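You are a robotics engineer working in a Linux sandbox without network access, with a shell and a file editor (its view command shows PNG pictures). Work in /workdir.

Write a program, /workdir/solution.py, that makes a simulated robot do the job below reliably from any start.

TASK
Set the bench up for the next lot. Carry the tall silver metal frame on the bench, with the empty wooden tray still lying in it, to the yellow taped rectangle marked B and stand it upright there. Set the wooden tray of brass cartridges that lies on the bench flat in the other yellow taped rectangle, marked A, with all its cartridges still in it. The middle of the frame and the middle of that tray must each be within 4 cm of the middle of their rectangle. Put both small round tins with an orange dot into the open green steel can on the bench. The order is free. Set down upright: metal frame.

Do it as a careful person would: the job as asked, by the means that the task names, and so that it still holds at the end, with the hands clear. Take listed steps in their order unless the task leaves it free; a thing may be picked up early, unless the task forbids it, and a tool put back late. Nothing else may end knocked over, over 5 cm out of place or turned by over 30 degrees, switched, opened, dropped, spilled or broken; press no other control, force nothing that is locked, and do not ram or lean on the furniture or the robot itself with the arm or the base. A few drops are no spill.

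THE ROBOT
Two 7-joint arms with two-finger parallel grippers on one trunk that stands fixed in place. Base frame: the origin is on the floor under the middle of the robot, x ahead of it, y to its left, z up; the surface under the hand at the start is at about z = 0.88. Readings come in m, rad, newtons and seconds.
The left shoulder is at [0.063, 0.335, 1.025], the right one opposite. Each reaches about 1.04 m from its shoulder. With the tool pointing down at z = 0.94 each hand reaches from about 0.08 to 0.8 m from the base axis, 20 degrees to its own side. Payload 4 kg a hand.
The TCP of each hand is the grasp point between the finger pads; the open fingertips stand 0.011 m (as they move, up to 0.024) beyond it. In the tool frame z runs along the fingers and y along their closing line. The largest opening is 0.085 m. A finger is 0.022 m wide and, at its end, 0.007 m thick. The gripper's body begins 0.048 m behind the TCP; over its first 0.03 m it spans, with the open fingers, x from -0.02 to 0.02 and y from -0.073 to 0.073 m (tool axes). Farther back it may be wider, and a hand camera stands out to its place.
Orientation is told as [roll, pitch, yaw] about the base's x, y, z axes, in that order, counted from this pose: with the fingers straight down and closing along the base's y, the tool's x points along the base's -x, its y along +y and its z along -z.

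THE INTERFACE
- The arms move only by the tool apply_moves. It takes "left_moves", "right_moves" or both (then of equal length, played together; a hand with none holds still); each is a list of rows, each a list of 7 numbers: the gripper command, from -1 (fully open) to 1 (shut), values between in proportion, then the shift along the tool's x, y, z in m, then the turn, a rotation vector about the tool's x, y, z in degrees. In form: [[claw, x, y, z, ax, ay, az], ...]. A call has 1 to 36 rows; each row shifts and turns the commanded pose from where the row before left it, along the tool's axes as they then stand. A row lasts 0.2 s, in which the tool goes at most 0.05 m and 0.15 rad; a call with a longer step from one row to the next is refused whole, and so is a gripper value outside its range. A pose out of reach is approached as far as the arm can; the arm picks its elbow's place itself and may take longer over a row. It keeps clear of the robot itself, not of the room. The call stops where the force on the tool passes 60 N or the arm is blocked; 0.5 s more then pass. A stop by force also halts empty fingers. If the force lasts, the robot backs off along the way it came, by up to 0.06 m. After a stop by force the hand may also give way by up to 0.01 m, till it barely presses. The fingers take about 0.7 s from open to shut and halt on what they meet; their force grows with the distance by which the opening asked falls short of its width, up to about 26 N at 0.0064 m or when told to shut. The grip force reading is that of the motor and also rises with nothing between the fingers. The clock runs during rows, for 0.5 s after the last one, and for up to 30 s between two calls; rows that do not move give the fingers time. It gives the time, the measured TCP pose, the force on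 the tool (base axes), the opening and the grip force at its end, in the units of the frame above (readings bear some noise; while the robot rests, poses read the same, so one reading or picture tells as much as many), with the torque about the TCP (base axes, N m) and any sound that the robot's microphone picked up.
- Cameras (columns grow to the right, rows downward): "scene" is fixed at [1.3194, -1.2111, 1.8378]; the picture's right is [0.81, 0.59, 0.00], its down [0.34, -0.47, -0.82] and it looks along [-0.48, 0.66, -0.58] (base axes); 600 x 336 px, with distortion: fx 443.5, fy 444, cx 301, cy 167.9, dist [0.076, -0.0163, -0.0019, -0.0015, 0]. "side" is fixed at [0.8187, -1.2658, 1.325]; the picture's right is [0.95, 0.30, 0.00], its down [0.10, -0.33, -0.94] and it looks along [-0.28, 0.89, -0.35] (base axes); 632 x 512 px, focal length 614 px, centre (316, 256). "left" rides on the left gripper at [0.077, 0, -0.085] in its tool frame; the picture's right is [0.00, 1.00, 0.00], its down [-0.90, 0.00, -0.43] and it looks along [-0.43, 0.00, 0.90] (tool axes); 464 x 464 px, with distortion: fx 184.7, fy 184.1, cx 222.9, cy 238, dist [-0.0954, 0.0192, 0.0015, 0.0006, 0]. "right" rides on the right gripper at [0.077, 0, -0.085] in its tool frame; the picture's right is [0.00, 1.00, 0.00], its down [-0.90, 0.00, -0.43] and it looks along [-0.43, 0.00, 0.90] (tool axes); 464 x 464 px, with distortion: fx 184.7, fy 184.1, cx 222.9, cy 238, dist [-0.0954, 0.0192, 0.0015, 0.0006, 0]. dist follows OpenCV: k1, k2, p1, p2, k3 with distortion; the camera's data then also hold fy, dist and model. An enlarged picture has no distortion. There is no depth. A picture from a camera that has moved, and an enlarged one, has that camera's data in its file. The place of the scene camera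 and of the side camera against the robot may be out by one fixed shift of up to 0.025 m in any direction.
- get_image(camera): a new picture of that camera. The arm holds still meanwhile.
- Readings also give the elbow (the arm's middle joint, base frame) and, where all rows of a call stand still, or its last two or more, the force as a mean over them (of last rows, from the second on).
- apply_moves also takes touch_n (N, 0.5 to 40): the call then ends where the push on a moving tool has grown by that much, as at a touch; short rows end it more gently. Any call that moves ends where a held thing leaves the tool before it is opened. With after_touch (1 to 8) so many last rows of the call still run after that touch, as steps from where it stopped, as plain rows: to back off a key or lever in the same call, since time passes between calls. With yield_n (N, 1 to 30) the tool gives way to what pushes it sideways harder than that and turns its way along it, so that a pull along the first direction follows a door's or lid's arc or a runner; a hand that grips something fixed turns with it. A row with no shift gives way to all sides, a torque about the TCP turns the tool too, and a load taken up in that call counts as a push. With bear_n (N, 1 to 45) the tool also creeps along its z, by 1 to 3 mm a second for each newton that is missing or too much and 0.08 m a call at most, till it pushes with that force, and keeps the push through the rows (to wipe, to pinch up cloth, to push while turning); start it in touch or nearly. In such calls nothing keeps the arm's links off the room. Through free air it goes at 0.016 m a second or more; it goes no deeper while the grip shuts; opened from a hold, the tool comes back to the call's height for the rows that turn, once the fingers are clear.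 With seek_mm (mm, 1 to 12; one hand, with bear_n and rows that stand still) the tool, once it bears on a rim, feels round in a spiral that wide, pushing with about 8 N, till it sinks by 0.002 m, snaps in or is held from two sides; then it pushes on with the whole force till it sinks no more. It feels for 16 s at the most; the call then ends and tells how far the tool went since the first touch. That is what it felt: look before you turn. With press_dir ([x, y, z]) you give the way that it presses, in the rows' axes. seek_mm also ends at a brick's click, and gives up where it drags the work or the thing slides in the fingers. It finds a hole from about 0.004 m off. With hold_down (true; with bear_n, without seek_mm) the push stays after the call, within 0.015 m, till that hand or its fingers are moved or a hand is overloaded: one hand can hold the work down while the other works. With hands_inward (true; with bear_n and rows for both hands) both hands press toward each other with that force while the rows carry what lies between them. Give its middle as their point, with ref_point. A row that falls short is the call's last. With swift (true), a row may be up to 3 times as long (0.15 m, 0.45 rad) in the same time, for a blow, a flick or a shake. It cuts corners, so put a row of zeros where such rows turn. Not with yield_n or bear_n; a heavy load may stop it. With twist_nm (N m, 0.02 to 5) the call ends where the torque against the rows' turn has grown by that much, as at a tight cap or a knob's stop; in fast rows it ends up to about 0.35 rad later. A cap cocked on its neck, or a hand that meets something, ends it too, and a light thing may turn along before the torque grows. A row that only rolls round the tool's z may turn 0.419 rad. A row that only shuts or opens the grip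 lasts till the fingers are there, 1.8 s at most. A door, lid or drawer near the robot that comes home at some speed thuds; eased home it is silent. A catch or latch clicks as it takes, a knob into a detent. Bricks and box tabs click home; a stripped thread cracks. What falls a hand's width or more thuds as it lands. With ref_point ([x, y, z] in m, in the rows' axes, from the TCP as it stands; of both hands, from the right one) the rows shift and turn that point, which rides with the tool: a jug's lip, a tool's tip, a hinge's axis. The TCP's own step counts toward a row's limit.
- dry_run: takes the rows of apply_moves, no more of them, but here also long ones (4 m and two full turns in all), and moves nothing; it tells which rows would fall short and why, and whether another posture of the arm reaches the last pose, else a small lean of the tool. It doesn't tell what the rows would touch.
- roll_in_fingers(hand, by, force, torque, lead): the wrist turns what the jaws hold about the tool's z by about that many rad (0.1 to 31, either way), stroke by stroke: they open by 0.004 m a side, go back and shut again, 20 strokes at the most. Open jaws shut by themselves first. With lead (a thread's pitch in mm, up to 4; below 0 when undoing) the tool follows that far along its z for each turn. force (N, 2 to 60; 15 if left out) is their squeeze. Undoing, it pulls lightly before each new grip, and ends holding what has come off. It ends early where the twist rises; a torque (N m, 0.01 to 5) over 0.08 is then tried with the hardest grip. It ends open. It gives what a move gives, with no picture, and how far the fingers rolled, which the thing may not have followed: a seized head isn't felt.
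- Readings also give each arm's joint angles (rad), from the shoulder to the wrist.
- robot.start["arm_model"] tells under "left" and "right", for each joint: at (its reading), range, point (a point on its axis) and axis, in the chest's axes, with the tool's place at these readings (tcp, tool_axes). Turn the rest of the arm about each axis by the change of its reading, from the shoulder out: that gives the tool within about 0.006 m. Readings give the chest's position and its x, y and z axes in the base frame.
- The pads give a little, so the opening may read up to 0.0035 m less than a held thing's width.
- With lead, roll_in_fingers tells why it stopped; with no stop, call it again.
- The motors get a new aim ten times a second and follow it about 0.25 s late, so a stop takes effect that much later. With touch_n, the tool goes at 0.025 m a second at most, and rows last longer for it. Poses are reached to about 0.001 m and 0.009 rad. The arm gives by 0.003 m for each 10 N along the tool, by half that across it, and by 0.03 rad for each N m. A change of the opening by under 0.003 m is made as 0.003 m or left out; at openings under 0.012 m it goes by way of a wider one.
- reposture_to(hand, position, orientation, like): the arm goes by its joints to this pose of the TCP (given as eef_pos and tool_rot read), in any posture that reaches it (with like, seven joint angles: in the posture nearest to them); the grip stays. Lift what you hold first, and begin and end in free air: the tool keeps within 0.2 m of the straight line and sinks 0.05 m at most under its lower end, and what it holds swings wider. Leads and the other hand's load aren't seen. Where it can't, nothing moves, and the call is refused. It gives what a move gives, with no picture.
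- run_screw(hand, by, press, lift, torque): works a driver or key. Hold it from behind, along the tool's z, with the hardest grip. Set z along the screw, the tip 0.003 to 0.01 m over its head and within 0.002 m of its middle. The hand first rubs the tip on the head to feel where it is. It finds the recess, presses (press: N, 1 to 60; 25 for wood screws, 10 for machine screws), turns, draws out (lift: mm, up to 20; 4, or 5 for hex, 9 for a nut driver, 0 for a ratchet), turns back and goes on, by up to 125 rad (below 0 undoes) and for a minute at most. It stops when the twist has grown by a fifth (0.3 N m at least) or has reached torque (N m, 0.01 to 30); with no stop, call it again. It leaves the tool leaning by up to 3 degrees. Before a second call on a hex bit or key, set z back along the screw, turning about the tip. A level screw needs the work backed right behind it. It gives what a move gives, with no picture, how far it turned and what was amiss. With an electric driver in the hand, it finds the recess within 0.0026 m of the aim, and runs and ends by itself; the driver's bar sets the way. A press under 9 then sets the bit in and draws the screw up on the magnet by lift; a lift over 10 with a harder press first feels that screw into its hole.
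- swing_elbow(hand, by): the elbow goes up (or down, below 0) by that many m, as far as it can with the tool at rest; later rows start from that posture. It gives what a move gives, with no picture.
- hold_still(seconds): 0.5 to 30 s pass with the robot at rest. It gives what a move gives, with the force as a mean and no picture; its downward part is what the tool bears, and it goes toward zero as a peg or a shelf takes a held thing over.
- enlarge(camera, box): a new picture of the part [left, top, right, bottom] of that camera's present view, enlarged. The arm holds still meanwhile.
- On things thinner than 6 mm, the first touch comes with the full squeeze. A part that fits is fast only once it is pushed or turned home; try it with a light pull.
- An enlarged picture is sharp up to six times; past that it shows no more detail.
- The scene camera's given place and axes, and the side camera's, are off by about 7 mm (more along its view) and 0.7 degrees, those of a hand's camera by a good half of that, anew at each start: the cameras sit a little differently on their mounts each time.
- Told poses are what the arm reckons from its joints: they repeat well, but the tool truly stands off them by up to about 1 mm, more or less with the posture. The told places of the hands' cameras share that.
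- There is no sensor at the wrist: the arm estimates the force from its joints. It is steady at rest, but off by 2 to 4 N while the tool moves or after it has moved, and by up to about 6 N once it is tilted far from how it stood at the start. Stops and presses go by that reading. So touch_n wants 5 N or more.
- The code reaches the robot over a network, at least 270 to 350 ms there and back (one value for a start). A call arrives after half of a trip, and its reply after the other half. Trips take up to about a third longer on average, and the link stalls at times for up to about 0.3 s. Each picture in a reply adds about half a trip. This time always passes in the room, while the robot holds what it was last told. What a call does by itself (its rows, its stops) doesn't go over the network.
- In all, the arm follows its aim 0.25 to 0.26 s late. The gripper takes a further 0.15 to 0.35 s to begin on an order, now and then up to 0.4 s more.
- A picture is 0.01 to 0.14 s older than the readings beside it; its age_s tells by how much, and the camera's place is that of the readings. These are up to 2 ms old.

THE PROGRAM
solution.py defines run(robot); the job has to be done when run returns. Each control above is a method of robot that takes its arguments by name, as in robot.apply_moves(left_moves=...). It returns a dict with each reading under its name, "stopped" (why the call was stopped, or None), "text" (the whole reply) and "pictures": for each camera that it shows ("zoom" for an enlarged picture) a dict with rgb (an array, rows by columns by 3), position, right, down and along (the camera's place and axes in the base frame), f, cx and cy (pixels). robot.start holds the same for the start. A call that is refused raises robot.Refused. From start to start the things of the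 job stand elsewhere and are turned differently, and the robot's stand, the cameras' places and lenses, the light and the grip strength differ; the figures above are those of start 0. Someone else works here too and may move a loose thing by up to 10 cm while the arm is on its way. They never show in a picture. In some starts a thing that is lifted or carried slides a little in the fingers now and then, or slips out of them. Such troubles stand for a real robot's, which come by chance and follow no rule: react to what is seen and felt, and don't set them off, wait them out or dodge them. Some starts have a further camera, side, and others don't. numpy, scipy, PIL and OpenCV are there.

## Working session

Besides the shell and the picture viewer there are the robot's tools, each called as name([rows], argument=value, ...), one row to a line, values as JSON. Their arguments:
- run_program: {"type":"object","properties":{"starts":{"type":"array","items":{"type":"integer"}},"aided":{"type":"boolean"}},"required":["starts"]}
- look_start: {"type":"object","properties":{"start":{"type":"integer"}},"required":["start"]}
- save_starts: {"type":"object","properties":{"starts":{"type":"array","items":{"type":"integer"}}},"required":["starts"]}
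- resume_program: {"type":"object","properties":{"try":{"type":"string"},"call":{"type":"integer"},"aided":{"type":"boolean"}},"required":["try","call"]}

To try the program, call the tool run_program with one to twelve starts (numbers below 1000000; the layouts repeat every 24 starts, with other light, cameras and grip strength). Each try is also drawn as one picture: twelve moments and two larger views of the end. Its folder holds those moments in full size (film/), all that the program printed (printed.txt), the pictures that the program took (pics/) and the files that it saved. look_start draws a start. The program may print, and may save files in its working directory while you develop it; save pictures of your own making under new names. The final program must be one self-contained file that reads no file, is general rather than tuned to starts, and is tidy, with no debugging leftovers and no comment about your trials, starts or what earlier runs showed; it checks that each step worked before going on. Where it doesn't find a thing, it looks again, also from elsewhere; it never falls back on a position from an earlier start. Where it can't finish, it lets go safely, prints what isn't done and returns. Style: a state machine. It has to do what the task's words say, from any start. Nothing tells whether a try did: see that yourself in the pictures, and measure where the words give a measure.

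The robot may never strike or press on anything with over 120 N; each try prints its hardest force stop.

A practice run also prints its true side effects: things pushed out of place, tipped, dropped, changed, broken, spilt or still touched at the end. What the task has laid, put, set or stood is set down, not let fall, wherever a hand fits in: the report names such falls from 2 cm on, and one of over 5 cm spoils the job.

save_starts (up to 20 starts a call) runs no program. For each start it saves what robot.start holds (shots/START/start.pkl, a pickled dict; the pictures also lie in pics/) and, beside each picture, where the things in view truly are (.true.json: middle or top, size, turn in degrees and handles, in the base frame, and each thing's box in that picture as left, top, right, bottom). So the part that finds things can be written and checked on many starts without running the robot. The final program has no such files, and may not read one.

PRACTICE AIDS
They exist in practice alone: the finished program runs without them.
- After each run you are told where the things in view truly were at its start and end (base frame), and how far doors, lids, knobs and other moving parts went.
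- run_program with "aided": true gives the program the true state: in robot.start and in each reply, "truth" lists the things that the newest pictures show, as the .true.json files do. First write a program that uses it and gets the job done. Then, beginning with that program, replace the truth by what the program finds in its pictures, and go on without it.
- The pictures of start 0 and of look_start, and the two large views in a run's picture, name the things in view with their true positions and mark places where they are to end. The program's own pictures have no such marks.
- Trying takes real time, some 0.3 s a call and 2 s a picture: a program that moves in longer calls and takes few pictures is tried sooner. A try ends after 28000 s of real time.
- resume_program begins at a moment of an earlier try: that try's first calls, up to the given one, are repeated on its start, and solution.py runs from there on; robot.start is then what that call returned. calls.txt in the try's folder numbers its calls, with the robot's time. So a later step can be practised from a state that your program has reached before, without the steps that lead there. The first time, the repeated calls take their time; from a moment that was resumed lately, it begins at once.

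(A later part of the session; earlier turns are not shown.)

```bash
cd /workdir; ls; wc -l src/*.py; cat src/10_base.py
```

```text
dev
old
pics
runs
shots
solution.py
src
start0
v
  207 src/10_base.py
  167 src/20_arm.py
  170 src/30_view.py
  219 src/40_find.py
  145 src/50_handling.py
   83 src/55_entry.py
  133 src/60_hand.py
  129 src/70_scene.py
  331 src/80_job.py
 1584 total
"""Set the bench up for the next lot.

A state machine surveys the bench with the hand cameras, chooses a piece of work that is still open,
does it and surveys again, until the pictures show that everything is in place.
Lengths are in metres and angles in radians; a place on the bench is (x, y, yaw).
"""
from collections import namedtuple
from contextlib import suppress
from itertools import permutations, product

import cv2
import numpy as np
from scipy.spatial.transform import Rotation

BENCH = 0.88                # height of the bench top; the models below count their heights from it
OPEN = 0.085                # largest opening of a gripper
TIN_RADIUS, TIN_HEIGHT = 0.026, 0.014
TRAY_HALF = np.array([0.0735, 0.1255, 0.012])
TRAY_WALL = 0.004
END_SLOT = 0.1075           # from the middle of the tray
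BLOCK_HEIGHT = 0.302        # middle of the block that joins the frame's side plates at the top
CAN_HALF_LENGTH, CAN_HALF_WIDTH, CAN_RIM, CAN_FLOOR = 0.145, 0.075, 0.181, 0.003
SPOT_HALF = np.array([0.143, 0.1])          # inside the tape
TAPE_WIDTH = 0.014


class Setback(Exception):
    """A step did not work out."""


class Touch(Setback):
    """A guarded move met something."""


class Refusal(Setback):
    """The robot did not begin a move."""


# --------------------------------------------------------------------------------------------- poses

def pose(position=(0, 0, 0), rotation=np.eye(3)):
    """4 x 4 matrices from positions and rotation matrices; leading axes broadcast."""
    position, rotation = np.asarray(position, float), np.asarray(rotation, float)
    result = np.zeros(np.broadcast_shapes(position.shape[:-1], rotation.shape[:-2]) + (4, 4))
    result[..., :3, :3], result[..., :3, 3], result[..., 3, 3] = rotation, position, 1
    return result


def rotation_of(vector):
    vector = np.asarray(vector, float)
    return Rotation.from_rotvec(vector.reshape(-1, 3)).as_matrix().reshape(vector.shape + (3,))


def vector_of(rotation):
    return Rotation.from_matrix(rotation.reshape(-1, 3, 3)).as_rotvec().reshape(rotation.shape[:-1])


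def turn(axis, angle):
    return pose(rotation=rotation_of(np.multiply.outer(angle, np.eye(3)["xyz".index(axis)])))


def on_bench(place, lift=0.0):
    x, y, yaw = np.moveaxis(np.asarray(place, float), -1, 0)
    return pose(np.stack(np.broadcast_arrays(x, y, BENCH + lift), -1)) @ turn("z", yaw)


def tool_pose(position, along, camera_side):
    """The fingers point along `along`; the camera lies toward `camera_side`."""
    z = unit(along)
    x = unit(camera_side - z * np.dot(camera_side, z))
    return pose(position, np.stack([x, np.cross(z, x), z], 1))


def drawn_back(tool, distance):
    """Tool poses that lie these distances back along the fingers."""
    return tool @ pose(np.multiply.outer(distance, [0, 0, -1]))


def apply(matrix, points):
    return np.asarray(points, float) @ np.swapaxes(matrix[..., :3, :3], -1, -2) + matrix[..., None, :3, 3]


def unit(vector):
    return np.asarray(vector, float) / np.linalg.norm(vector, axis=-1, keepdims=True)


def heading(azimuth, elevation=0.0):
    return np.array([np.cos(azimuth) * np.cos(elevation), np.sin(azimuth) * np.cos(elevation), np.sin(elevation)])


def wrap(angle, period=2 * np.pi):
    return (angle + period / 2) % period - period / 2


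def apart(place, other):
    return float(np.hypot(place[0] - other[0], place[1] - other[1]))


def polyline(corners, steps):
    """Points along straight legs, `steps` to a leg, with both ends."""
    legs = [np.linspace(a, b, steps, endpoint=False) for a, b in zip(corners[:-1], corners[1:])]
    return np.concatenate(legs + [np.array(corners[-1:], float)])


# -------------------------------------------------------------------------------------------- models

Box = namedtuple("Box", "pose half radius", defaults=[0.0])


def span(x, y, z, within=np.eye(4)):
    """The box between these pairs of bounds."""
    bounds = np.sort(np.array([x, y, z], float))
    return Box(within @ pose(bounds.mean(1)), (bounds[:, 1] - bounds[:, 0]) / 2)


def capsule(a, b, radius):
    a, b = np.asarray(a, float), np.asarray(b, float)
    return Box(tool_pose((a + b) / 2, b - a, [0.6, 0.7, 0.01]), np.array([0, 0, np.linalg.norm(b - a) / 2]), radius)


def placed(boxes, place):
    return [box._replace(pose=on_bench(place) @ box.pose) for box in boxes]


def distances(points, boxes):
    """Signed distance of each point from each box, along a new last axis."""
    inverse = np.linalg.inv([box.pose for box in boxes]).astype(np.float32)
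    half = np.array([box.half for box in boxes], np.float32)
    flat = points.reshape(-1, 3).astype(np.float32)
    x, y, z = (np.abs(flat @ inverse[:, k, :3].T + inverse[:, k, 3]) - half[:, k] for k in range(3))
    outside = np.sqrt(np.maximum(x, 0) ** 2 + np.maximum(y, 0) ** 2 + np.maximum(z, 0) ** 2)
    inside = np.minimum(np.maximum(np.maximum(x, y), z), 0)
    radii = np.array([box.radius for box in boxes], np.float32)
    return (outside + inside - radii).reshape(points.shape[:-1] + (len(boxes),))


SIDES = (-1, 1)
TIN = [Box(pose([0, 0, 0.007]), np.array([0.015, 0.015, 0.0]), 0.009)]
TRAY = [Box(pose([0, 0, TRAY_HALF[2]]), TRAY_HALF)]
FRAME_BLOCK = span((-0.045, 0.045), (-0.031, 0.031), (0.276, 0.3295))
FRAME_ENDS = [span((0.0595 * s, 0.077 * s), (-0.037, 0.037), (0.2745, 0.3295)) for s in SIDES]
FRAME_TABS = [span((0.077 * s, 0.082 * s), (-0.0375, 0.0375), (0.273, 0.3295)) for s in SIDES]
FRAME_TRAY = Box(pose([0, 0, 0.017]), TRAY_HALF)
FRAME = [FRAME_BLOCK, FRAME_TRAY, *FRAME_ENDS, *FRAME_TABS,
         *(span((0.037 * s, 0.082 * s), (-0.0665, 0.0665), (0, 0.273)) for s in SIDES)]
FRAME_HULL = [span((-0.082, 0.082), (-0.066, 0.066), (0, 0.33)), FRAME_TRAY]

# The can's x points to its hinge. In the lid's axes, x runs to its free end and z toward the can.
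LID_AXES = pose([0.151, 0, CAN_RIM]) @ turn("y", np.radians(-77))
CAN_BODY = span((-0.147, 0.147), (-0.077, 0.077), (0, CAN_RIM))
CAN_LID = span((0, 0.305), (-0.081, 0.081), (-0.008, 0.018), LID_AXES)
CAN_LID_FITTINGS = [span((0.295, 0.322), (-0.028, 0.028), (-0.005, 0.085), LID_AXES),
                    span((0.08, 0.22), (-0.012, 0.012), (-0.032, 0), LID_AXES)]
CAN = [CAN_BODY, CAN_LID, *CAN_LID_FITTINGS]
CAN_SHEETS = [*(span((-0.147, 0.147), (0.072 * s, 0.08 * s), (0, CAN_RIM + 0.004)) for s in SIDES),
              *(span((0.142 * s, 0.15 * s), (-0.077, 0.077), (0, CAN_RIM + 0.004)) for s in SIDES)]
CAN_WALLS = [*(span((-0.2, 0.2), (CAN_HALF_WIDTH * s, 0.15 * s), (-0.1, CAN_RIM)) for s in SIDES),
             *(span((CAN_HALF_LENGTH * s, 0.2 * s), (-0.15, 0.15), (-0.1, CAN_RIM)) for s in SIDES)]

# The bench and the fittings round the work area, counted from the middle of the left-hand rectangle.
BENCH_AREA = span((-0.45, 0.33), (-0.83, 0.9), (-1, 1))
FITTINGS = [span((-0.16, 0.2), (0.33, 0.59), (0, 0.065)),           # foot of the scale
            span((-0.085, 0.2), (0.33, 0.59), (0, 0.092)),          # its platform
            span((0.19, 0.33), (0.35, 0.6), (0, 0.4)),              # its display
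            span((-0.08, 0.33), (0.68, 0.95), (0, 0.3)),            # bottle and bin
            span((0.21, 0.29), (0.01, 0.09), (0, 0.15)),            # gauge
            span((0.19, 0.34), (-0.27, -0.1), (0, 0.025)),          # mat with samples
            span((0.22, 0.5), (-0.9, -0.36), (0, 0.55)),            # control panel
            span((0.4, 0.6), (-1.5, 1.5), (0, 1.5)),                # back wall
            span((-1.0, 0.6), (-1.3, -1.05), (-0.5, 1.5))]          # fence
BENCH_SLAB = span((0.28, 1.3), (-1.0, 1.1), (BENCH - 0.3, BENCH))
TRUNK = [capsule((0, 0, 0.7), (0, 0, 2.0), 0.035),
         Box(pose([0.03, 0, 0.65]), np.array([0.13, 0.45, 0.1])),
         *(capsule((0.063, 0.335 * s, 0.7), (0.063, 0.335 * s, 1.0), 0.05) for s in SIDES)]


def fingertip_reach(width):
    """How far the fingertips stand beyond the TCP."""
    return 0.0235 - 0.0125 * (width / OPEN) ** 2.2


def hand_spheres(width):
    """Spheres (x, y, z, radius) in tool axes that fill the gripper, its camera and the wrist."""
    tip, half = fingertip_reach(width), width / 2
    spheres = [(0.06, 0, -0.15, 0.02), (0.085, 0, -0.103, 0.021), (0.055, 0, -0.118, 0.012),
               (-0.04, 0, -0.096, 0.02), (-0.04, 0, -0.112, 0.02)]
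    spheres += [(0, 0, z, 0.039) for z in np.arange(-0.11, -0.27, -0.025)]
    for side in SIDES:
        spheres += [(0, side * (half + 0.012), tip - 0.042, 0.015),
                    (0.06, side * 0.03, -0.15, 0.019), (0, side * 0.022, -0.078, 0.024)]
        for edge in SIDES:
            spheres += [(edge * 0.005, side * (half + 0.005), tip - 0.006, 0.007),
                        (edge * 0.005, side * (half + 0.006), tip - 0.02, 0.008)]
            link = np.linspace((half + 0.02, tip - 0.052), (0.057, -0.066 - 0.34 * width), 3)
            spheres += [(edge * 0.007, side * y, z, 0.013) for y, z in link]
    return np.array(spheres)


def tin_spheres(tin_in_tool):
    rim = [0.02 * heading(angle) for angle in np.arange(8) * np.pi / 4]
    return np.column_stack([apply(tin_in_tool, rim), np.full(8, 0.007)])


def outline_points(boxes):
    """Corners, edge middles and face middles of boxes."""
    grid = np.array(list(product((-1, 0, 1), repeat=3)))
    return np.concatenate([apply(box.pose, grid * box.half) for box in boxes])
```

```bash
cd /workdir; cat src/80_job.py
```

```text
# --------------------------------------------------------------------------------- the state machine

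class Job:
    """Each state is a method that returns the next state; a Setback in any of them leads to `recover`."""

    # Postures high over the bench, alike for both arms. The first one shows nearly all of it.
    OVERLOOKS = np.array([(-0.05, -0.26, -0.26, 0.91, 0.07, 1.84, -0.18), (-0.7, -0.3, -0.1, 1.0, -0.1, 1.9, 0.8),
                          (0.3, -0.1, 0.0, 0.8, 0.2, 1.9, -0.9), (-0.5, 0.0, -0.1, 0.8, 0.3, 1.8, 0.9)])
    PARKED = np.array([-1.05, -0.26, -0.26, 0.91, 0.07, 1.84, -0.18])
    MOST_PLANS, MOST_SETBACKS = 24, 30
    TOUCH = 10                  # N, at which a guarded move ends
    BORNE = 12                  # N, the least that a hand feels of the frame's weight

    def __init__(self, robot):
        readings = dict(robot.start)
        self.robot, self.hands = robot, [Hand(robot, readings, name) for name in ("left", "right")]
        self.scene = Scene(self.hands)
        self.plan = None            # the piece of work under way
        self.place = None           # where its thing was last seen
        self.grip = None            # the tool's pose in the axes of the thing, while it holds it
        self.way_out = []           # tool poses that lead the working hand back into free air
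        self.entry_way = None       # postures that lead it into the can
        self.begun, self.failed = [], []        # plans
        self.can_searched = False

    def run(self):
        state, setbacks = self.calibrate, 0
        while state:
            try:
                state = state()
            except Setback as setback:
                print(f"Setback in {state.__name__}: {setback}")
                setbacks += 1
                state = self.recover if setbacks < self.MOST_SETBACKS else self.finish

    # States that look and decide

    def calibrate(self):
        """The open fingers show how each camera sits on its hand."""
        for hand in self.hands:
            self.travel(hand, self.OVERLOOKS[0])
            hand.mount_error, _ = find_mount_error([self.robot.start["pictures"][hand.name], hand.picture()])
        return self.survey

    def survey(self):
        """Look the bench over, from further places as long as something is missing."""
        self.plan, scene = None, self.scene
        for count, overlook in enumerate(self.OVERLOOKS):
            for hand in self.hands:
                self.travel(hand, overlook)
                hand.open_to(OPEN)
            if count == 0:
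                scene.begin_survey()
            scene.update()
            if not scene.missing():
                return self.choose
        return self.search_can if "tins" in scene.missing() and scene.can is not None and not self.can_searched else self.choose

    def search_can(self):
        """A tin that is nowhere on the bench may be in the can."""
        hand, scene = self.hand_for_can(), self.scene
        self.can_searched = True
        self.travel(self.other(hand), self.PARKED)
        for azimuth, along in product((0, 0.9, -0.9), (0, -0.1, 0.1)):
            target = apply(on_bench(scene.can), [[along, 0, 0]])[0] - 0.08 * heading(azimuth)
            posture = hand.viewpoint(target, list(product([azimuth], (-1.4, -1.2), (0.5, 0.42))), self.obstacles(hand))
            if posture is not None and "tins" in scene.missing():
                self.travel(hand, posture)
                scene.note_tins_in_can(hand.look())
        return self.survey

    def choose(self):
        """The tins go first, while there is the most room round the can."""
        if len(self.begun) < self.MOST_PLANS:
            for planner in (self.plan_tin, self.plan_frame, self.plan_tray):
                plans = planner()
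                if plans:
                    self.plan = plans[0]
                    self.begun.append(self.plan)
                    self.travel(self.other(self.plan.hand), self.PARKED)
                    return self.measure_can if self.plan.style is TIN_PICK else self.approach
        return self.finish

    def measure_can(self):
        """The hand only just fits into the can, so look at it from close by and from two sides."""
        hand, scene = self.plan.hand, self.scene
        if scene.can_views:
            return self.approach
        rim = on_bench(scene.can, CAN_RIM)[:3, 3]
        for azimuths in ((0.9, 1.2, 0.6), (-0.1, -0.4, -0.7, 0.2)):
            posture = hand.viewpoint(rim, list(product(azimuths, (-0.7, -0.45), (0.38, 0.46))), self.obstacles(hand))
            if posture is not None:
                self.travel(hand, posture)
                scene.can_views.append(hand.look())
        if scene.can_views and not scene.refit_can(scene.can_views):
            raise Setback("the can is not where the survey showed it")
        return self.approach

    # States that move things

    def approach(self):
        hand = self.plan.hand
        hand.open_to(self.plan.style.opening)
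        self.travel(hand, self.plan.posture)
        if self.plan.style is FRAME_CARRY:
            hand.set_elbow(self.plan.posture)
        return self.grasp

    def grasp(self):
        """Close in by stages, with a new look at the thing before each, and a last one before the jaws shut."""
        hand, style, option = self.plan.hand, self.plan.style, self.plan.option
        self.place = self.plan.start
        for shares in ((1, 0.55), (0.55, 0)):
            self.place = self.relocate(0.02)
            grip = on_bench(self.place) @ option.grip
            self.way_out = stood_off(grip, style, option.tilt, np.linspace(0, 1, 5))
            hand.follow(stood_off(grip, style, option.tilt, shares), touch_n=self.TOUCH)
        self.relocate(0.008)
        hand.shut()
        self.check_hold()
        self.grip = option.grip
        return {"tin": self.bring_tin, "frame": self.carry_frame, "tray": self.slide_tray}[style.thing]

    def bring_tin(self):
        hand, scene = self.plan.hand, self.scene
        scene.tins = [tin for tin in scene.tins if tin is not self.plan.start]
        self.can_searched = False
        self.leave()
        self.check_hold()
        self.entry_way = self.can_entry().search(hand.posture)
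        self.travel_with_tin(self.entry_way[0])
        return self.lower_tin

    def lower_tin(self):
        """Down into the can, let go just over its floor, and look on the way out that the tin lies there."""
        hand, scene = self.plan.hand, self.scene
        if not scene.refit_can([hand.look()]):
            raise Setback("the can has been moved")
        entry = self.can_entry()
        self.entry_way = entry.refine(self.entry_way)
        path = hand.arm.tool(polyline(self.entry_way, 4))
        self.way_out = path[::-1]
        try:
            hand.follow(path, touch_n=self.TOUCH)
        except Touch:
            if entry.drop(hand.posture) > max(0.018, entry.drop(self.entry_way[-1]) + 0.005):
                raise
        self.check_hold()
        hand.open_to(entry.RELEASE_WIDTH)
        self.grip, point, views = None, entry.tin_at(hand.posture), []
        for share in (0.5, 1):
            self.leave(share)
            views.append(hand.look())
        scene.note_release(views, point)
        return self.survey

    def return_tin(self):
        """Take a tin that cannot go into the can now back to where it lay."""
        hand = self.plan.hand
        self.leave()
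        self.travel_with_tin(self.plan.posture)
        self.way_out = stood_off(on_bench(self.place) @ self.grip, TIN_PICK, 0, np.linspace(0, 1, 5))
        with suppress(Touch):
            hand.follow(self.way_out[::-1], touch_n=self.TOUCH)
        return self.let_go

    def carry_frame(self):
        """Lift the frame just clear of the bench, and feel after every short leg that the hand still bears it."""
        hand = self.plan.hand
        path = on_bench(course(self.place, self.plan.option), self.plan.style.lift) @ self.grip
        unloaded = hand.upward_force
        for count, leg in enumerate(np.split(path, range(1, len(path), 4))):
            if count:
                hand.follow(leg, 0.012, touch_n=1.5 * self.TOUCH)
            else:
                hand.follow(leg, 0.005)
            self.check_hold()
            if unloaded - hand.upward_force < self.BORNE:
                raise Setback("the hand does not bear the frame's weight")
        return self.put_down

    def slide_tray(self):
        """The tray is too heavy to be lifted by a wall, so it stays flat on the bench all the way."""
        self.plan.hand.follow(on_bench(course(self.place, self.plan.option)) @ self.grip, 0.01, touch_n=2 * self.TOUCH)
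        self.check_hold()
        return self.put_down

    def put_down(self):
        """Lower the frame or the tray where it is, till the bench bears it."""
        hand, style = self.plan.hand, self.plan.style
        thing = hand.aim @ np.linalg.inv(self.grip)
        place = np.array([*thing[:2, 3], np.arctan2(thing[1, 0], thing[0, 0])])
        standing, self.grip = on_bench(place) @ self.grip, None
        self.way_out = stood_off(standing, style, self.plan.option.tilt, np.linspace(0, 1, 5))
        setattr(self.scene, style.thing, place)
        if style.lift and hand.holds(style):
            with suppress(Touch):
                hand.follow(pose([0, 0, -0.002]) @ standing, 0.004, touch_n=35)
        return self.let_go

    def let_go(self):
        hand, style = self.plan.hand, self.plan.style
        self.grip = None
        if hand.claw == 1:
            hand.open_to(CanEntry.RELEASE_WIDTH if style is TIN_PICK else style.opening)
        self.leave()
        return self.survey

    # States that end things

    def recover(self):
        """Set down what is held and get clear; the survey then shows how things stand."""
        if self.plan is None:
            return self.survey
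        self.failed.append(self.plan)
        if self.grip is None:
            return self.let_go
        if self.plan.style is not TIN_PICK:
            return self.put_down
        return self.return_tin if self.plan.hand.holds(TIN_PICK) else self.let_go

    def finish(self):
        for hand in self.hands:
            with suppress(Setback):
                hand.open_to(OPEN)
        for text in self.scene.not_done():
            print("Not done:", text)
        if not self.scene.not_done():
            print("The bench is set up.")

    # Planning

    def plans(self, hand, style, start, options, thing):
        """Plans to move `thing` from `start`, where it stands or will stand. What has failed before counts against them."""
        obstacles = self.scene.obstacles(thing) + self.other(hand).arm.as_obstacles(self.PARKED)
        failed = [plan.posture for plan in self.failed if plan.hand is hand and plan.style is style and apart(plan.start, start) < 0.015]
        return [plan._replace(cost=plan.cost + sum(np.abs(plan.posture - posture).max() < 0.35 for posture in failed))
                for plan in plan_handling(hand, style, start, options, obstacles)]

    def plan_tin(self):
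        if self.scene.can is None:
            return []
        return by_cost(self.plans(self.hand_for_can(), TIN_PICK, tin, tin_options(tin), tin) for tin in self.scene.tins)

    def plan_frame(self):
        """Straight to B if a level hand can take the frame well as it stands; else first to where one can."""
        frame, spots = self.scene.frame, self.scene.spots
        if frame is None or not spots or self.scene.in_place(frame, "B"):
            return []

        def carries(start):
            return by_cost(self.plans(hand, FRAME_CARRY, start, frame_carry_options(start, spots["B"], hand.side), frame)
                           for hand in self.hands)

        best = carries(frame)[:1]
        if best and best[0].cost < 7 + 2 * sum(plan.style is FRAME_TURN for plan in self.begun):
            return best
        turns = by_cost(self.plans(hand, FRAME_TURN, frame, frame_turn_options(frame, spots["B"]), frame) for hand in self.hands)
        stands = {}
        for plan in turns:
            stands.setdefault(tuple(plan.option.goal), plan)
        for plan in stands.values():
            onward = carries(plan.option.goal)
            if onward:
                best = by_cost([best, [plan._replace(cost=onward[0].cost + 1)]])
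                if onward[0].cost < 6:
                    break
        return best

    def plan_tray(self):
        tray, spots = self.scene.tray, self.scene.spots
        if tray is None or not spots or self.scene.in_place(tray, "A"):
            return []
        return by_cost(self.plans(hand, TRAY_SLIDE, tray, tray_options(tray, spots["A"]), tray) for hand in self.hands)

    def can_entry(self):
        scene = self.scene
        around = [box for box in scene.obstacles(scene.can) if distances(on_bench(scene.can, 0.2)[:3, 3], [box]) < 0.5]
        return CanEntry(self.plan.hand.arm, scene.can, self.tin_in_tool(), around, scene.tins_in_can)

    # Steps that several states share

    def other(self, hand):
        return self.hands[hand is self.hands[0]]

    def hand_for_can(self):
        return self.hands[int(self.scene.can[1] < 0)]

    def tin_in_tool(self):
        return np.linalg.inv(self.grip) @ pose([0, 0, TIN_HEIGHT / 2])

    def obstacles(self, hand):
        other = self.other(hand)
        return self.scene.obstacles() + other.arm.as_obstacles(other.posture)

    def travel(self, hand, posture):
        hand.travel(posture, self.obstacles(hand))

    def travel_with_tin(self, posture):
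        """The tin stays over the bench all the way."""
        hand, nearest = self.plan.hand, min(0.4, self.place[0] - 0.02)
        hand.travel(posture, self.obstacles(hand), tin_spheres(self.tin_in_tool()), lambda points: points[:, 0] > nearest)
        self.check_hold()

    def leave(self, share=1.0):
        """Follow this share of what is left of the way out, from its point nearest to the tool."""
        if len(self.way_out):
            hand = self.plan.hand
            nearest = np.argmin(np.linalg.norm(self.way_out[:, :3, 3] - hand.tool[:3, 3], axis=1))
            last = nearest + int(share * (len(self.way_out) - 1 - nearest))
            hand.follow(self.way_out[nearest + 1:last + 1], 0.015)
            self.way_out = self.way_out[last:] if share < 1 else []

    def check_hold(self):
        hand, style = self.plan.hand, self.plan.style
        if not hand.holds(style):
            raise Setback(f"the jaws are {hand.width:.3f} m apart, so they do not hold the {style.thing}")

    def relocate(self, reach):
        """Where the working hand's camera shows the thing, which must be within `reach` of where it was."""
        style = self.plan.style
        place, quality = style.fit(self.plan.hand.look(), self.place, reach)
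        if quality < style.least_quality or apart(place, self.place) > reach + 0.004:
            raise Setback(f"the {style.thing} is not where it was seen before")
        return place


def run(robot):
    Job(robot).run()
```

```bash
cd /workdir; cat src/70_scene.py
```

```text
# ----------------------------------------------------------------------------------------- the bench

class Scene:
    """What the pictures have shown of the bench. What has not been found is None."""

    TINS = 2
    TOLERANCE = 0.027           # of a thing's middle from that of its rectangle

    def __init__(self, hands):
        self.hands, self.views = hands, []
        self.rectangles, self.spots = None, None            # as found, the left one first; by their letters
        self.tray = self.frame = self.can = None
        self.tins = []                                      # on the bench
        self.tins_in_can = []                               # points in the can's axes
        self.can_views = []                                 # close views of the can where it stands now

    def obstacles(self, without=None):
        """Boxes round everything that is known to stand on the bench, but for the thing at the place `without`."""
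        things = [(FITTINGS, self.rectangles and self.rectangles[0] * [1, 1, 0]), (TRAY, self.tray), (FRAME, self.frame),
                  (CAN, self.can), *((TIN, tin) for tin in self.tins)]
        return TRUNK + [box for model, place in things if place is not None and place is not without for box in placed(model, place)]

    def screens(self, without=None):
        """Boxes round what hides other things from a camera."""
        things = [(FRAME_HULL, self.frame), ([CAN_BODY, CAN_LID], self.can), (TRAY, self.tray)]
        return [box for model, place in things if place is not None and place is not without for box in placed(model, place)]

    def missing(self):
        found = {"rectangles": self.spots, "tray": self.tray, "frame": self.frame, "can": self.can}
        names = [name for name, place in found.items() if place is None]
        return names + ["tins"] * (len(self.tins) + len(self.tins_in_can) < self.TINS)

    def in_place(self, thing, letter):
        return thing is not None and bool(self.spots) and apart(thing, self.spots[letter]) < self.TOLERANCE

    def not_done(self):
        checks = {"the frame is not seen standing in B": self.in_place(self.frame, "B"),
                  "the tray of cartridges is not seen lying in A": self.in_place(self.tray, "A"),
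                  "not both tins are seen in the can": len(self.tins_in_can) >= self.TINS and not self.tins}
        return [text for text, holds in checks.items() if not holds]

    def begin_survey(self):
        self.tray = self.frame = self.can = None
        self.tins, self.views = [], []

    def update(self):
        """Add what the hands' cameras show now, and search all views for what is still missing."""
        self.views += [hand.look() for hand in self.hands]
        if self.frame is None or self.tray is None:
            self.locate_frame_and_tray()
        if self.can is None:
            self.locate_can()
        if self.spots is None:
            self.locate_spots()
        self.locate_tins()

    def close_ups(self, place, radius, height=0.03):
        """Enlarged views of a place, from those cameras that show most of it, the nearer one first."""
        middle = on_bench(place, height)[:3, 3]
        hiding = [box for box in self.screens() if distances(middle - [0, 0, 0.015], [box]) > 0]
        for hand in sorted(self.hands, key=lambda hand: apart(hand.tool[:, 3], place)):
            if hand.look().shows(middle + 0.5 * radius * RING, hiding).mean() > 0.4:
                yield hand.enlarge(middle, radius)

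    def locate_frame_and_tray(self):
        self.tray = None
        tray = find_tray(self.views)
        frame = find_frame(self.views, tray.place)
        self.frame = frame.place if frame.quality > 0.26 else None
        hiding = self.screens()
        for view in self.close_ups(tray.place, 0.16):
            place, quality = fit_tray(view, tray.place, 0.028, hiding)
            end = fuller_end(view, place)
            if quality > 0.35 and abs(end) > 0.15:
                self.tray = place + [0, 0, np.pi * (end < 0)]
                return

    def locate_can(self):
        can = find_can(self.views, self.screens())
        self.can = can.place if can.quality > 0.35 else None
        if self.can is not None and self.can_views:
            self.refit_can(self.can_views)

    def refit_can(self, views):
        """Whether these close views show the can about where it was; they then give its place."""
        place, quality = fit(CAN_SHAPE, views, self.can, 0.02, 0.09, self.screens(self.can))
        if quality < 0.35:
            self.can_views = []
            return False
        self.can = place
        return True

    def locate_spots(self):
        self.rectangles = find_spots(self.views)
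        for spot, other in permutations(self.rectangles or [], 2):
            for view in self.close_ups(spot, 0.19, 0):
                letter = read_letter(view, spot)
                if letter:
                    self.spots = {letter: spot, "A" if letter == "B" else "B": other}
                    return

    def locate_tins(self):
        hiding, views = self.screens(), self.views[-len(self.hands):]
        dots = find_dots(views, (0.68, 0.05), (0.4, 0.8), hiding)
        if self.rectangles:
            area = placed([BENCH_AREA], self.rectangles[0] * [1, 1, 0])
            dots = [dot for dot in dots if distances(on_bench(dot.place)[:3, 3], area) < 0]
        dots.sort(key=lambda dot: -fit(TIN_SHAPE, views, dot.place, 0.008, 0, hiding).quality - dot.quality)
        for rank, dot in enumerate(dots[:5]):
            if (rank == 0 or "tins" in self.missing()) and all(apart(dot.place, tin) > 0.04 for tin in self.tins):
                for view in self.close_ups(dot.place, 0.07, TIN_HEIGHT):
                    place, quality = fit_tin(view, dot.place, 0.02, hiding)
                    if quality > TIN_PICK.least_quality:
                        self.tins.append(place)
                        break

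    def unknown_in_can(self, points):
        return [point for point in points if all(apart(point, known) > 0.04 for known in self.tins_in_can)]

    def note_tins_in_can(self, view):
        self.tins_in_can += self.unknown_in_can(find_tins_in_can(view, self.can))

    def note_release(self, views, point):
        """Count the tin that was let go at this point if the views show it; it may lie on top of the other one."""
        seen = [tin for view in views for tin in find_tins_in_can(view, self.can)]
        released = apply(np.linalg.inv(on_bench(self.can)), [point])[0]
        self.tins_in_can += (self.unknown_in_can(seen) or [tin for tin in seen if apart(tin, released) < 0.05])[:1]
```

```bash
cd /workdir; cat src/20_arm.py src/60_hand.py
```

```text
# ---------------------------------------------------------------------------------------- kinematics

class Arm:
    """Kinematics of one arm. Postures are rows of seven joint angles, handled in batches."""

    LIMIT_MARGIN = 0.08

    def __init__(self, start, name):
        model = start["arm_model"][name]
        chest = pose(start["chest position"], np.transpose(start["chest axes"]))
        self.rest = np.array(model["at"])
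        self.low, self.high = np.transpose(model["range"]) + [[self.LIMIT_MARGIN], [-self.LIMIT_MARGIN]]
        self.points = apply(chest, [*model["point"], model["tcp"]])
        self.axes = unit(model["axis"] @ chest[:3, :3].T)
        self.tool_axes = rotation_of(vector_of(chest[:3, :3] @ np.transpose(model["tool_axes"])))
        self.cross = np.array([np.cross(np.eye(3), axis) for axis in self.axes])

    def chain(self, postures):
        """Joint points (the TCP last), joint axes and tool poses."""
        angles = (np.reshape(postures, (-1, 7)) - self.rest)[..., None, None]
        turns = np.eye(3) + np.sin(angles) * self.cross + (1 - np.cos(angles)) * (self.cross @ self.cross)
        points, axes, total = [np.tile(self.points[0], (len(angles), 1))], [], np.eye(3)
        for joint in range(7):
            total = total @ turns[:, joint]
            axes.append(total @ self.axes[joint])
            points.append(points[-1] + total @ (self.points[joint + 1] - self.points[joint]))
        return np.stack(points, 1), np.stack(axes, 1), pose(points[-1], total @ self.tool_axes)

    def tool(self, postures):
        return self.chain(postures)[2].reshape(np.shape(postures)[:-1] + (4, 4))

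    def jacobian(self, postures):
        points, axes, tools = self.chain(postures)
        columns = np.concatenate([np.cross(axes, points[:, 7:] - points[:, :7]), 0.3 * axes], 2)
        return np.swapaxes(columns, 1, 2), tools

    def step(self, postures, targets, damping=1e-6):
        """The least joint motion toward the target poses, and how far off the tool was before it."""
        jacobian, tools = self.jacobian(postures)
        swing = vector_of(targets[..., :3, :3] @ np.swapaxes(tools[:, :3, :3], 1, 2))
        error = np.concatenate([targets[..., :3, 3] - tools[:, :3, 3], 0.3 * swing], 1)
        transposed = np.swapaxes(jacobian, 1, 2)
        change = (transposed @ np.linalg.solve(jacobian @ transposed + damping * np.eye(6), error[..., None]))[..., 0]
        change *= np.minimum(1, 0.6 / (np.abs(change).max(1, keepdims=True) + 1e-9))
        return postures + change, np.linalg.norm(error, axis=1)

    def solve(self, targets, tries, near):
        """Postures for the target poses, `tries` for each, and which of them reach their pose."""
        spread = np.array([1.0, 0.9, 1.9, 0.8, 2.9, 1.8, 2.9])
        postures = [0, 0.5, 0, 1.3, 0, 0, 0] + spread * np.random.default_rng(0).uniform(-1, 1, (len(targets), tries, 7))
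        postures[:, 0] = near
        postures, targets = postures.reshape(-1, 7), np.repeat(targets, tries, 0)
        for damping in [1e-3] * 14 + [1e-5] * 6:
            postures, error = self.step(postures, targets, damping)
            postures[:, ::2] = wrap(postures[:, ::2])
            postures[:, 1::2] = np.clip(postures[:, 1::2], self.low[1::2], self.high[1::2])
        return postures, (error < 1e-3) & (np.abs(postures[:, 0]) < 2.0) & (self.slack(postures) >= 0) & self.elbow_up(postures)

    def track(self, postures, paths):
        """The postures that the arm takes along tool paths, and which paths it can follow to their end."""
        course, follows = [], np.ones(len(postures), bool)
        for targets in np.swapaxes(paths, 0, 1):
            before = postures
            for _ in range(3):
                postures, error = self.step(postures, targets)
            follows &= (error < 2e-3) & (self.slack(postures) >= 0) & (np.abs(postures - before).max(1) < 0.5)
            course.append(postures)
        return np.stack(course, 1), follows

    def slack(self, postures):
        """How far the joints are from their nearest limit."""
        return np.minimum(postures - self.low, self.high - postures).min(-1)

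    def elbow_up(self, postures):
        """Postures with the elbow under the tool are awkward to get into and out of."""
        points = self.chain(postures)[0]
        return points[:, 3, 2] > points[:, 7, 2] - 0.03

    def wrist_lever(self, postures, loads):
        """The longest lever that a weight at the points `loads` has on a joint of the wrist."""
        points, axes, _ = self.chain(postures)
        levers = np.cross(axes[:, 4:], np.reshape(loads, (-1, 1, 3)) - points[:, 4:7])[..., 2]
        return np.abs(levers).max(1).reshape(np.shape(postures)[:-1])

    def spheres(self, postures, hand):
        """Middles and radii of spheres that fill the arm, followed by those of `hand`."""
        points, axes, tools = self.chain(postures)
        shoulder, elbow, wrist = points[:, 1], points[:, 3], points[:, 5]
        links = [(shoulder + t * (elbow - shoulder), 0.052) for t in np.linspace(0.4, 1, 5)]
        links += [(elbow + t * (wrist - elbow), max(0.038, 0.05 - 0.02 * t)) for t in np.linspace(0.1, 0.9, 9)]
        links += [(elbow + side * 0.028 * axes[:, 3], 0.056) for side in SIDES]
        links += [(wrist + side * 0.02 * axes[:, 5], 0.042) for side in SIDES]
        middles = np.concatenate([np.stack([middle for middle, _ in links], 1), apply(tools, hand[:, :3])], 1)
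        return middles, np.concatenate([[radius for _, radius in links], hand[:, 3]])

    def clearance(self, postures, hand, obstacles):
        middles, radii = self.spheres(postures, hand)
        return (distances(middles, obstacles).min(2) - radii).min(1).reshape(np.shape(postures)[:-1])

    def as_obstacles(self, posture):
        points, _, (tool,) = self.chain(posture)
        shoulder, elbow, wrist = points[0, 1::2][:3]
        return [capsule(shoulder, elbow, 0.085), capsule(elbow, wrist, 0.08),
                capsule(wrist, apply(tool, [[0.01, 0, -0.05]])[0], 0.11)]

    def route(self, start, goal, hand, obstacles, allowed=None):
        """Postures to pass through, joined by straight joint moves that keep clear of the obstacles."""
        ends = np.array([start, goal])
        room_at_ends = self.clearance(ends, hand, obstacles) - 0.002

        def free(a, b):
            leg = np.linspace(a, b, 2 + int(np.abs(b - a).max() / 0.025))
            wanted = (room_at_ends + 0.04 * np.linalg.norm(leg[:, None] - ends, axis=2)).min(1)
            if self.elbow_up(ends).all() and not self.elbow_up(leg).all():
                return False
            if allowed and not allowed(self.tool(leg)[:, :3, 3]).all():
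                return False
            return (self.clearance(leg, hand, obstacles) >= np.minimum(wanted, 0.035)).all()

        def branch(tree, target, reach):
            way = min(tree, key=lambda known: np.linalg.norm(known[-1] - target))
            offset = target - way[-1]
            tip = way[-1] + offset * min(1, reach / (np.linalg.norm(offset) + 1e-9))
            return way + [tip] if free(way[-1], tip) else None

        def straightened(way):
            way, kept, at = polyline(way, 3), [way[0]], 0
            while at < len(way) - 1:
                at = next((k for k in range(len(way) - 1, at + 1, -1) if free(way[at], way[k])), at + 1)
                kept.append(way[at])
            return kept

        if free(start, goal):
            return [start, goal]
        random, trees = np.random.default_rng(0), ([[start]], [[goal]])
        for attempt in range(3000):
            side = attempt % 2
            sample = start + random.random() * (goal - start) + random.normal(0, 0.7, 7)
            grown = branch(trees[side], np.clip(sample, self.low, self.high), random.uniform(0.2, 1.0))
            if grown:
                trees[side].append(grown)
                met = branch(trees[1 - side], grown[-1], np.inf)
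                if met:
                    way = met + grown[-2::-1] if side else grown + met[-2::-1]
                    return straightened(straightened(way)[::-1])[::-1]
        return None


def minimise(residuals, guesses, steps):
    """Levenberg-Marquardt on a batch of guesses; returns them with their costs, the best first."""
    guesses = np.array(guesses, float)
    count, size = guesses.shape
    damping = np.full(count, 10.0)
    for _ in range(steps):
        probes = guesses[:, None] + np.vstack([np.zeros(size), 2e-4 * np.eye(size)])
        values = residuals(probes.reshape(-1, size)).reshape(count, size + 1, -1)
        slopes = (values[:, 1:] - values[:, :1]) / 2e-4
        normal = slopes @ np.swapaxes(slopes, 1, 2) + damping[:, None, None] * np.eye(size)
        trials = guesses - np.linalg.solve(normal, slopes @ values[:, 0, :, None])[..., 0]
        costs, trial_costs = (values[:, 0] ** 2).sum(1), (residuals(trials) ** 2).sum(1)
        better = trial_costs < costs
        guesses[better], costs[better] = trials[better], trial_costs[better]
        damping = np.clip(damping * np.where(better, 0.4, 4), 1e-3, 1e7)
    order = np.argsort(costs)
    return guesses[order], costs[order]


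# ----------------------------------------------------------------------------------------- the robot

class Hand:
    """One arm with its gripper and its camera. A move that is stopped or refused raises a Setback."""

    FINGERS_DOWN = np.diag([-1.0, 1.0, -1.0])

    def __init__(self, robot, readings, name):
        self.robot, self.readings, self.name = robot, readings, name
        self.side = 1 if name == "left" else -1
        self.arm = Arm(robot.start, name)
        self.aim, self.claw = self.tool, -1.0               # what the robot was last told
        self.mount_error, self.white = np.eye(4), None
        self.view = None                                    # the last picture from the present pose

    def reading(self, name):
        return np.array(self.readings[self.name + "_" + name])

    @property
    def tool(self):
        return pose(self.reading("eef_pos"), Rotation.from_euler("xyz", self.reading("tool_rot")).as_matrix() @ self.FINGERS_DOWN)

    @property
    def posture(self):
        return self.reading("joint angles")

    @property
    def width(self):
        return float(self.reading("gripper_width"))

    @property
    def upward_force(self):
        return float(self.reading("contact_force")[2])

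    def holds(self, style):
        return self.claw == 1 and abs(self.width - style.width) < (0.003 if style is TRAY_SLIDE else 0.006)

    def command(self, control, **arguments):
        self.view = None
        try:
            reply = control(**arguments)
        except self.robot.Refused as refusal:
            raise Refusal(f"the robot refused a move ({refusal})") from None
        self.readings.update(reply)
        trouble = reply["stopped"] or next((key for key in reply if "out of reach" in key), None)
        if trouble:
            self.aim = self.tool
            raise (Touch if "as much as was asked" in trouble else Setback)(trouble)

    def follow(self, targets, step=0.025, **guard):
        """Lead the tool through poses, by at most `step` in each row."""
        rows = []
        for target in np.reshape(targets, (-1, 4, 4)):
            axes = self.aim[:3, :3]
            shift, swing = target[:3, 3] - self.aim[:3, 3], vector_of(axes.T @ target[:3, :3])
            count = int(max(np.linalg.norm(shift), np.linalg.norm(swing) / 4) / step) + 1
            rows += [[self.claw, *(shift @ axes @ rotation_of(swing * k / count) / count), *np.degrees(swing / count)]
                     for k in range(count)]
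            self.aim = target
        for first in range(0, len(rows), 36):
            self.command(self.robot.apply_moves, **{self.name + "_moves": np.array(rows[first:first + 36]).tolist()}, **guard)

    def open_to(self, width):
        claw = float(np.clip(1 - 2 * width / OPEN, -1, 1))
        if claw != self.claw:
            self.claw = claw
            self.command(self.robot.apply_moves, **{self.name + "_moves": [[claw, 0, 0, 0, 0, 0, 0]]})

    def shut(self):
        self.open_to(0)

    def travel(self, posture, obstacles, load=np.empty((0, 4)), allowed=None):
        """Go to a posture by a free way."""
        spheres = np.vstack([hand_spheres(self.width), load])
        way = self.arm.route(self.posture, posture, spheres, [*obstacles, BENCH_SLAB], allowed)
        if way is None:
            raise Setback("there is no free way for the arm")
        for start, end in zip(way[:-1], way[1:]):
            for stop in np.linspace(start, end, 1 + int(np.ceil((np.abs(end - start).max() - 0.01) / 0.8)))[1:]:
                self.reposture(stop)

    def reposture(self, posture):
        """The robot refuses some long moves by the joints that it makes in shorter parts."""
        tool = self.arm.tool(posture)
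        angles = Rotation.from_matrix(tool[:3, :3] @ self.FINGERS_DOWN).as_euler("xyz")
        try:
            self.command(self.robot.reposture_to, hand=self.name, position=tool[:3, 3].tolist(),
                         orientation=angles.tolist(), like=posture.tolist())
        except Refusal:
            if np.abs(posture - self.posture).max() < 0.08:
                raise
            for stop in np.linspace(self.posture, posture, 4)[1:]:
                self.reposture(stop)
        self.aim = tool
        if np.abs(self.posture - posture).max() > 0.5:
            raise Setback("the arm has taken another posture than the one planned")

    def set_elbow(self, posture):
        """Swing the elbow to the height that it has in this posture, where it stands out to the side."""
        rise = self.arm.chain(posture)[0][0, 3, 2] - self.arm.chain(self.posture)[0][0, 3, 2]
        if abs(rise) > 0.004:
            self.command(self.robot.swing_elbow, hand=self.name, by=float(rise))

    def picture(self):
        return self.robot.get_image(camera=self.name)["pictures"][self.name]

    def look(self):
        if self.view is None:
            self.view = View(self.picture(), self.mount_error, self.width, self.white, self.claw == 1)
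            self.white = self.view.white
        return self.view

    def enlarge(self, point, radius):
        """An enlarged view of what lies within `radius` of a point."""
        view = self.look()
        size = np.array(view.rgb.shape[1::-1])
        half = np.clip(1.15 * radius * view.pixels_per_metre(point), size.min() / 14, size.min() / 2)
        middle = np.clip(view.project(np.asarray(point)), half, size - half)
        box = np.round([*(middle - half), *(middle + half)]).astype(int).tolist()
        picture = self.robot.enlarge(camera=self.name, box=box)["pictures"]["zoom"]
        return View(picture, self.mount_error, self.width, self.white, self.claw == 1)

    def viewpoint(self, target, sights, obstacles):
        """The handiest posture that shows the target along one of the sights (azimuth, elevation, distance)."""
        tools = [tool_pose(target - distance * heading(*angles), heading(*angles), heading(angles[0], angles[1] + 1))
                 @ pose(-CAMERA_MOUNT[:3, 3]) for *angles, distance in sights]
        postures, reached = self.arm.solve(np.array(tools), 10, self.posture)
        room = self.arm.clearance(postures, hand_spheres(OPEN), [*obstacles, BENCH_SLAB])
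        costs = np.abs(postures - self.posture).sum(1) + 0.5 * (np.arange(len(postures)) // 10)
        usable = reached & (room > 0.04)
        return postures[usable][np.argmin(costs[usable])] if usable.any() else None
```

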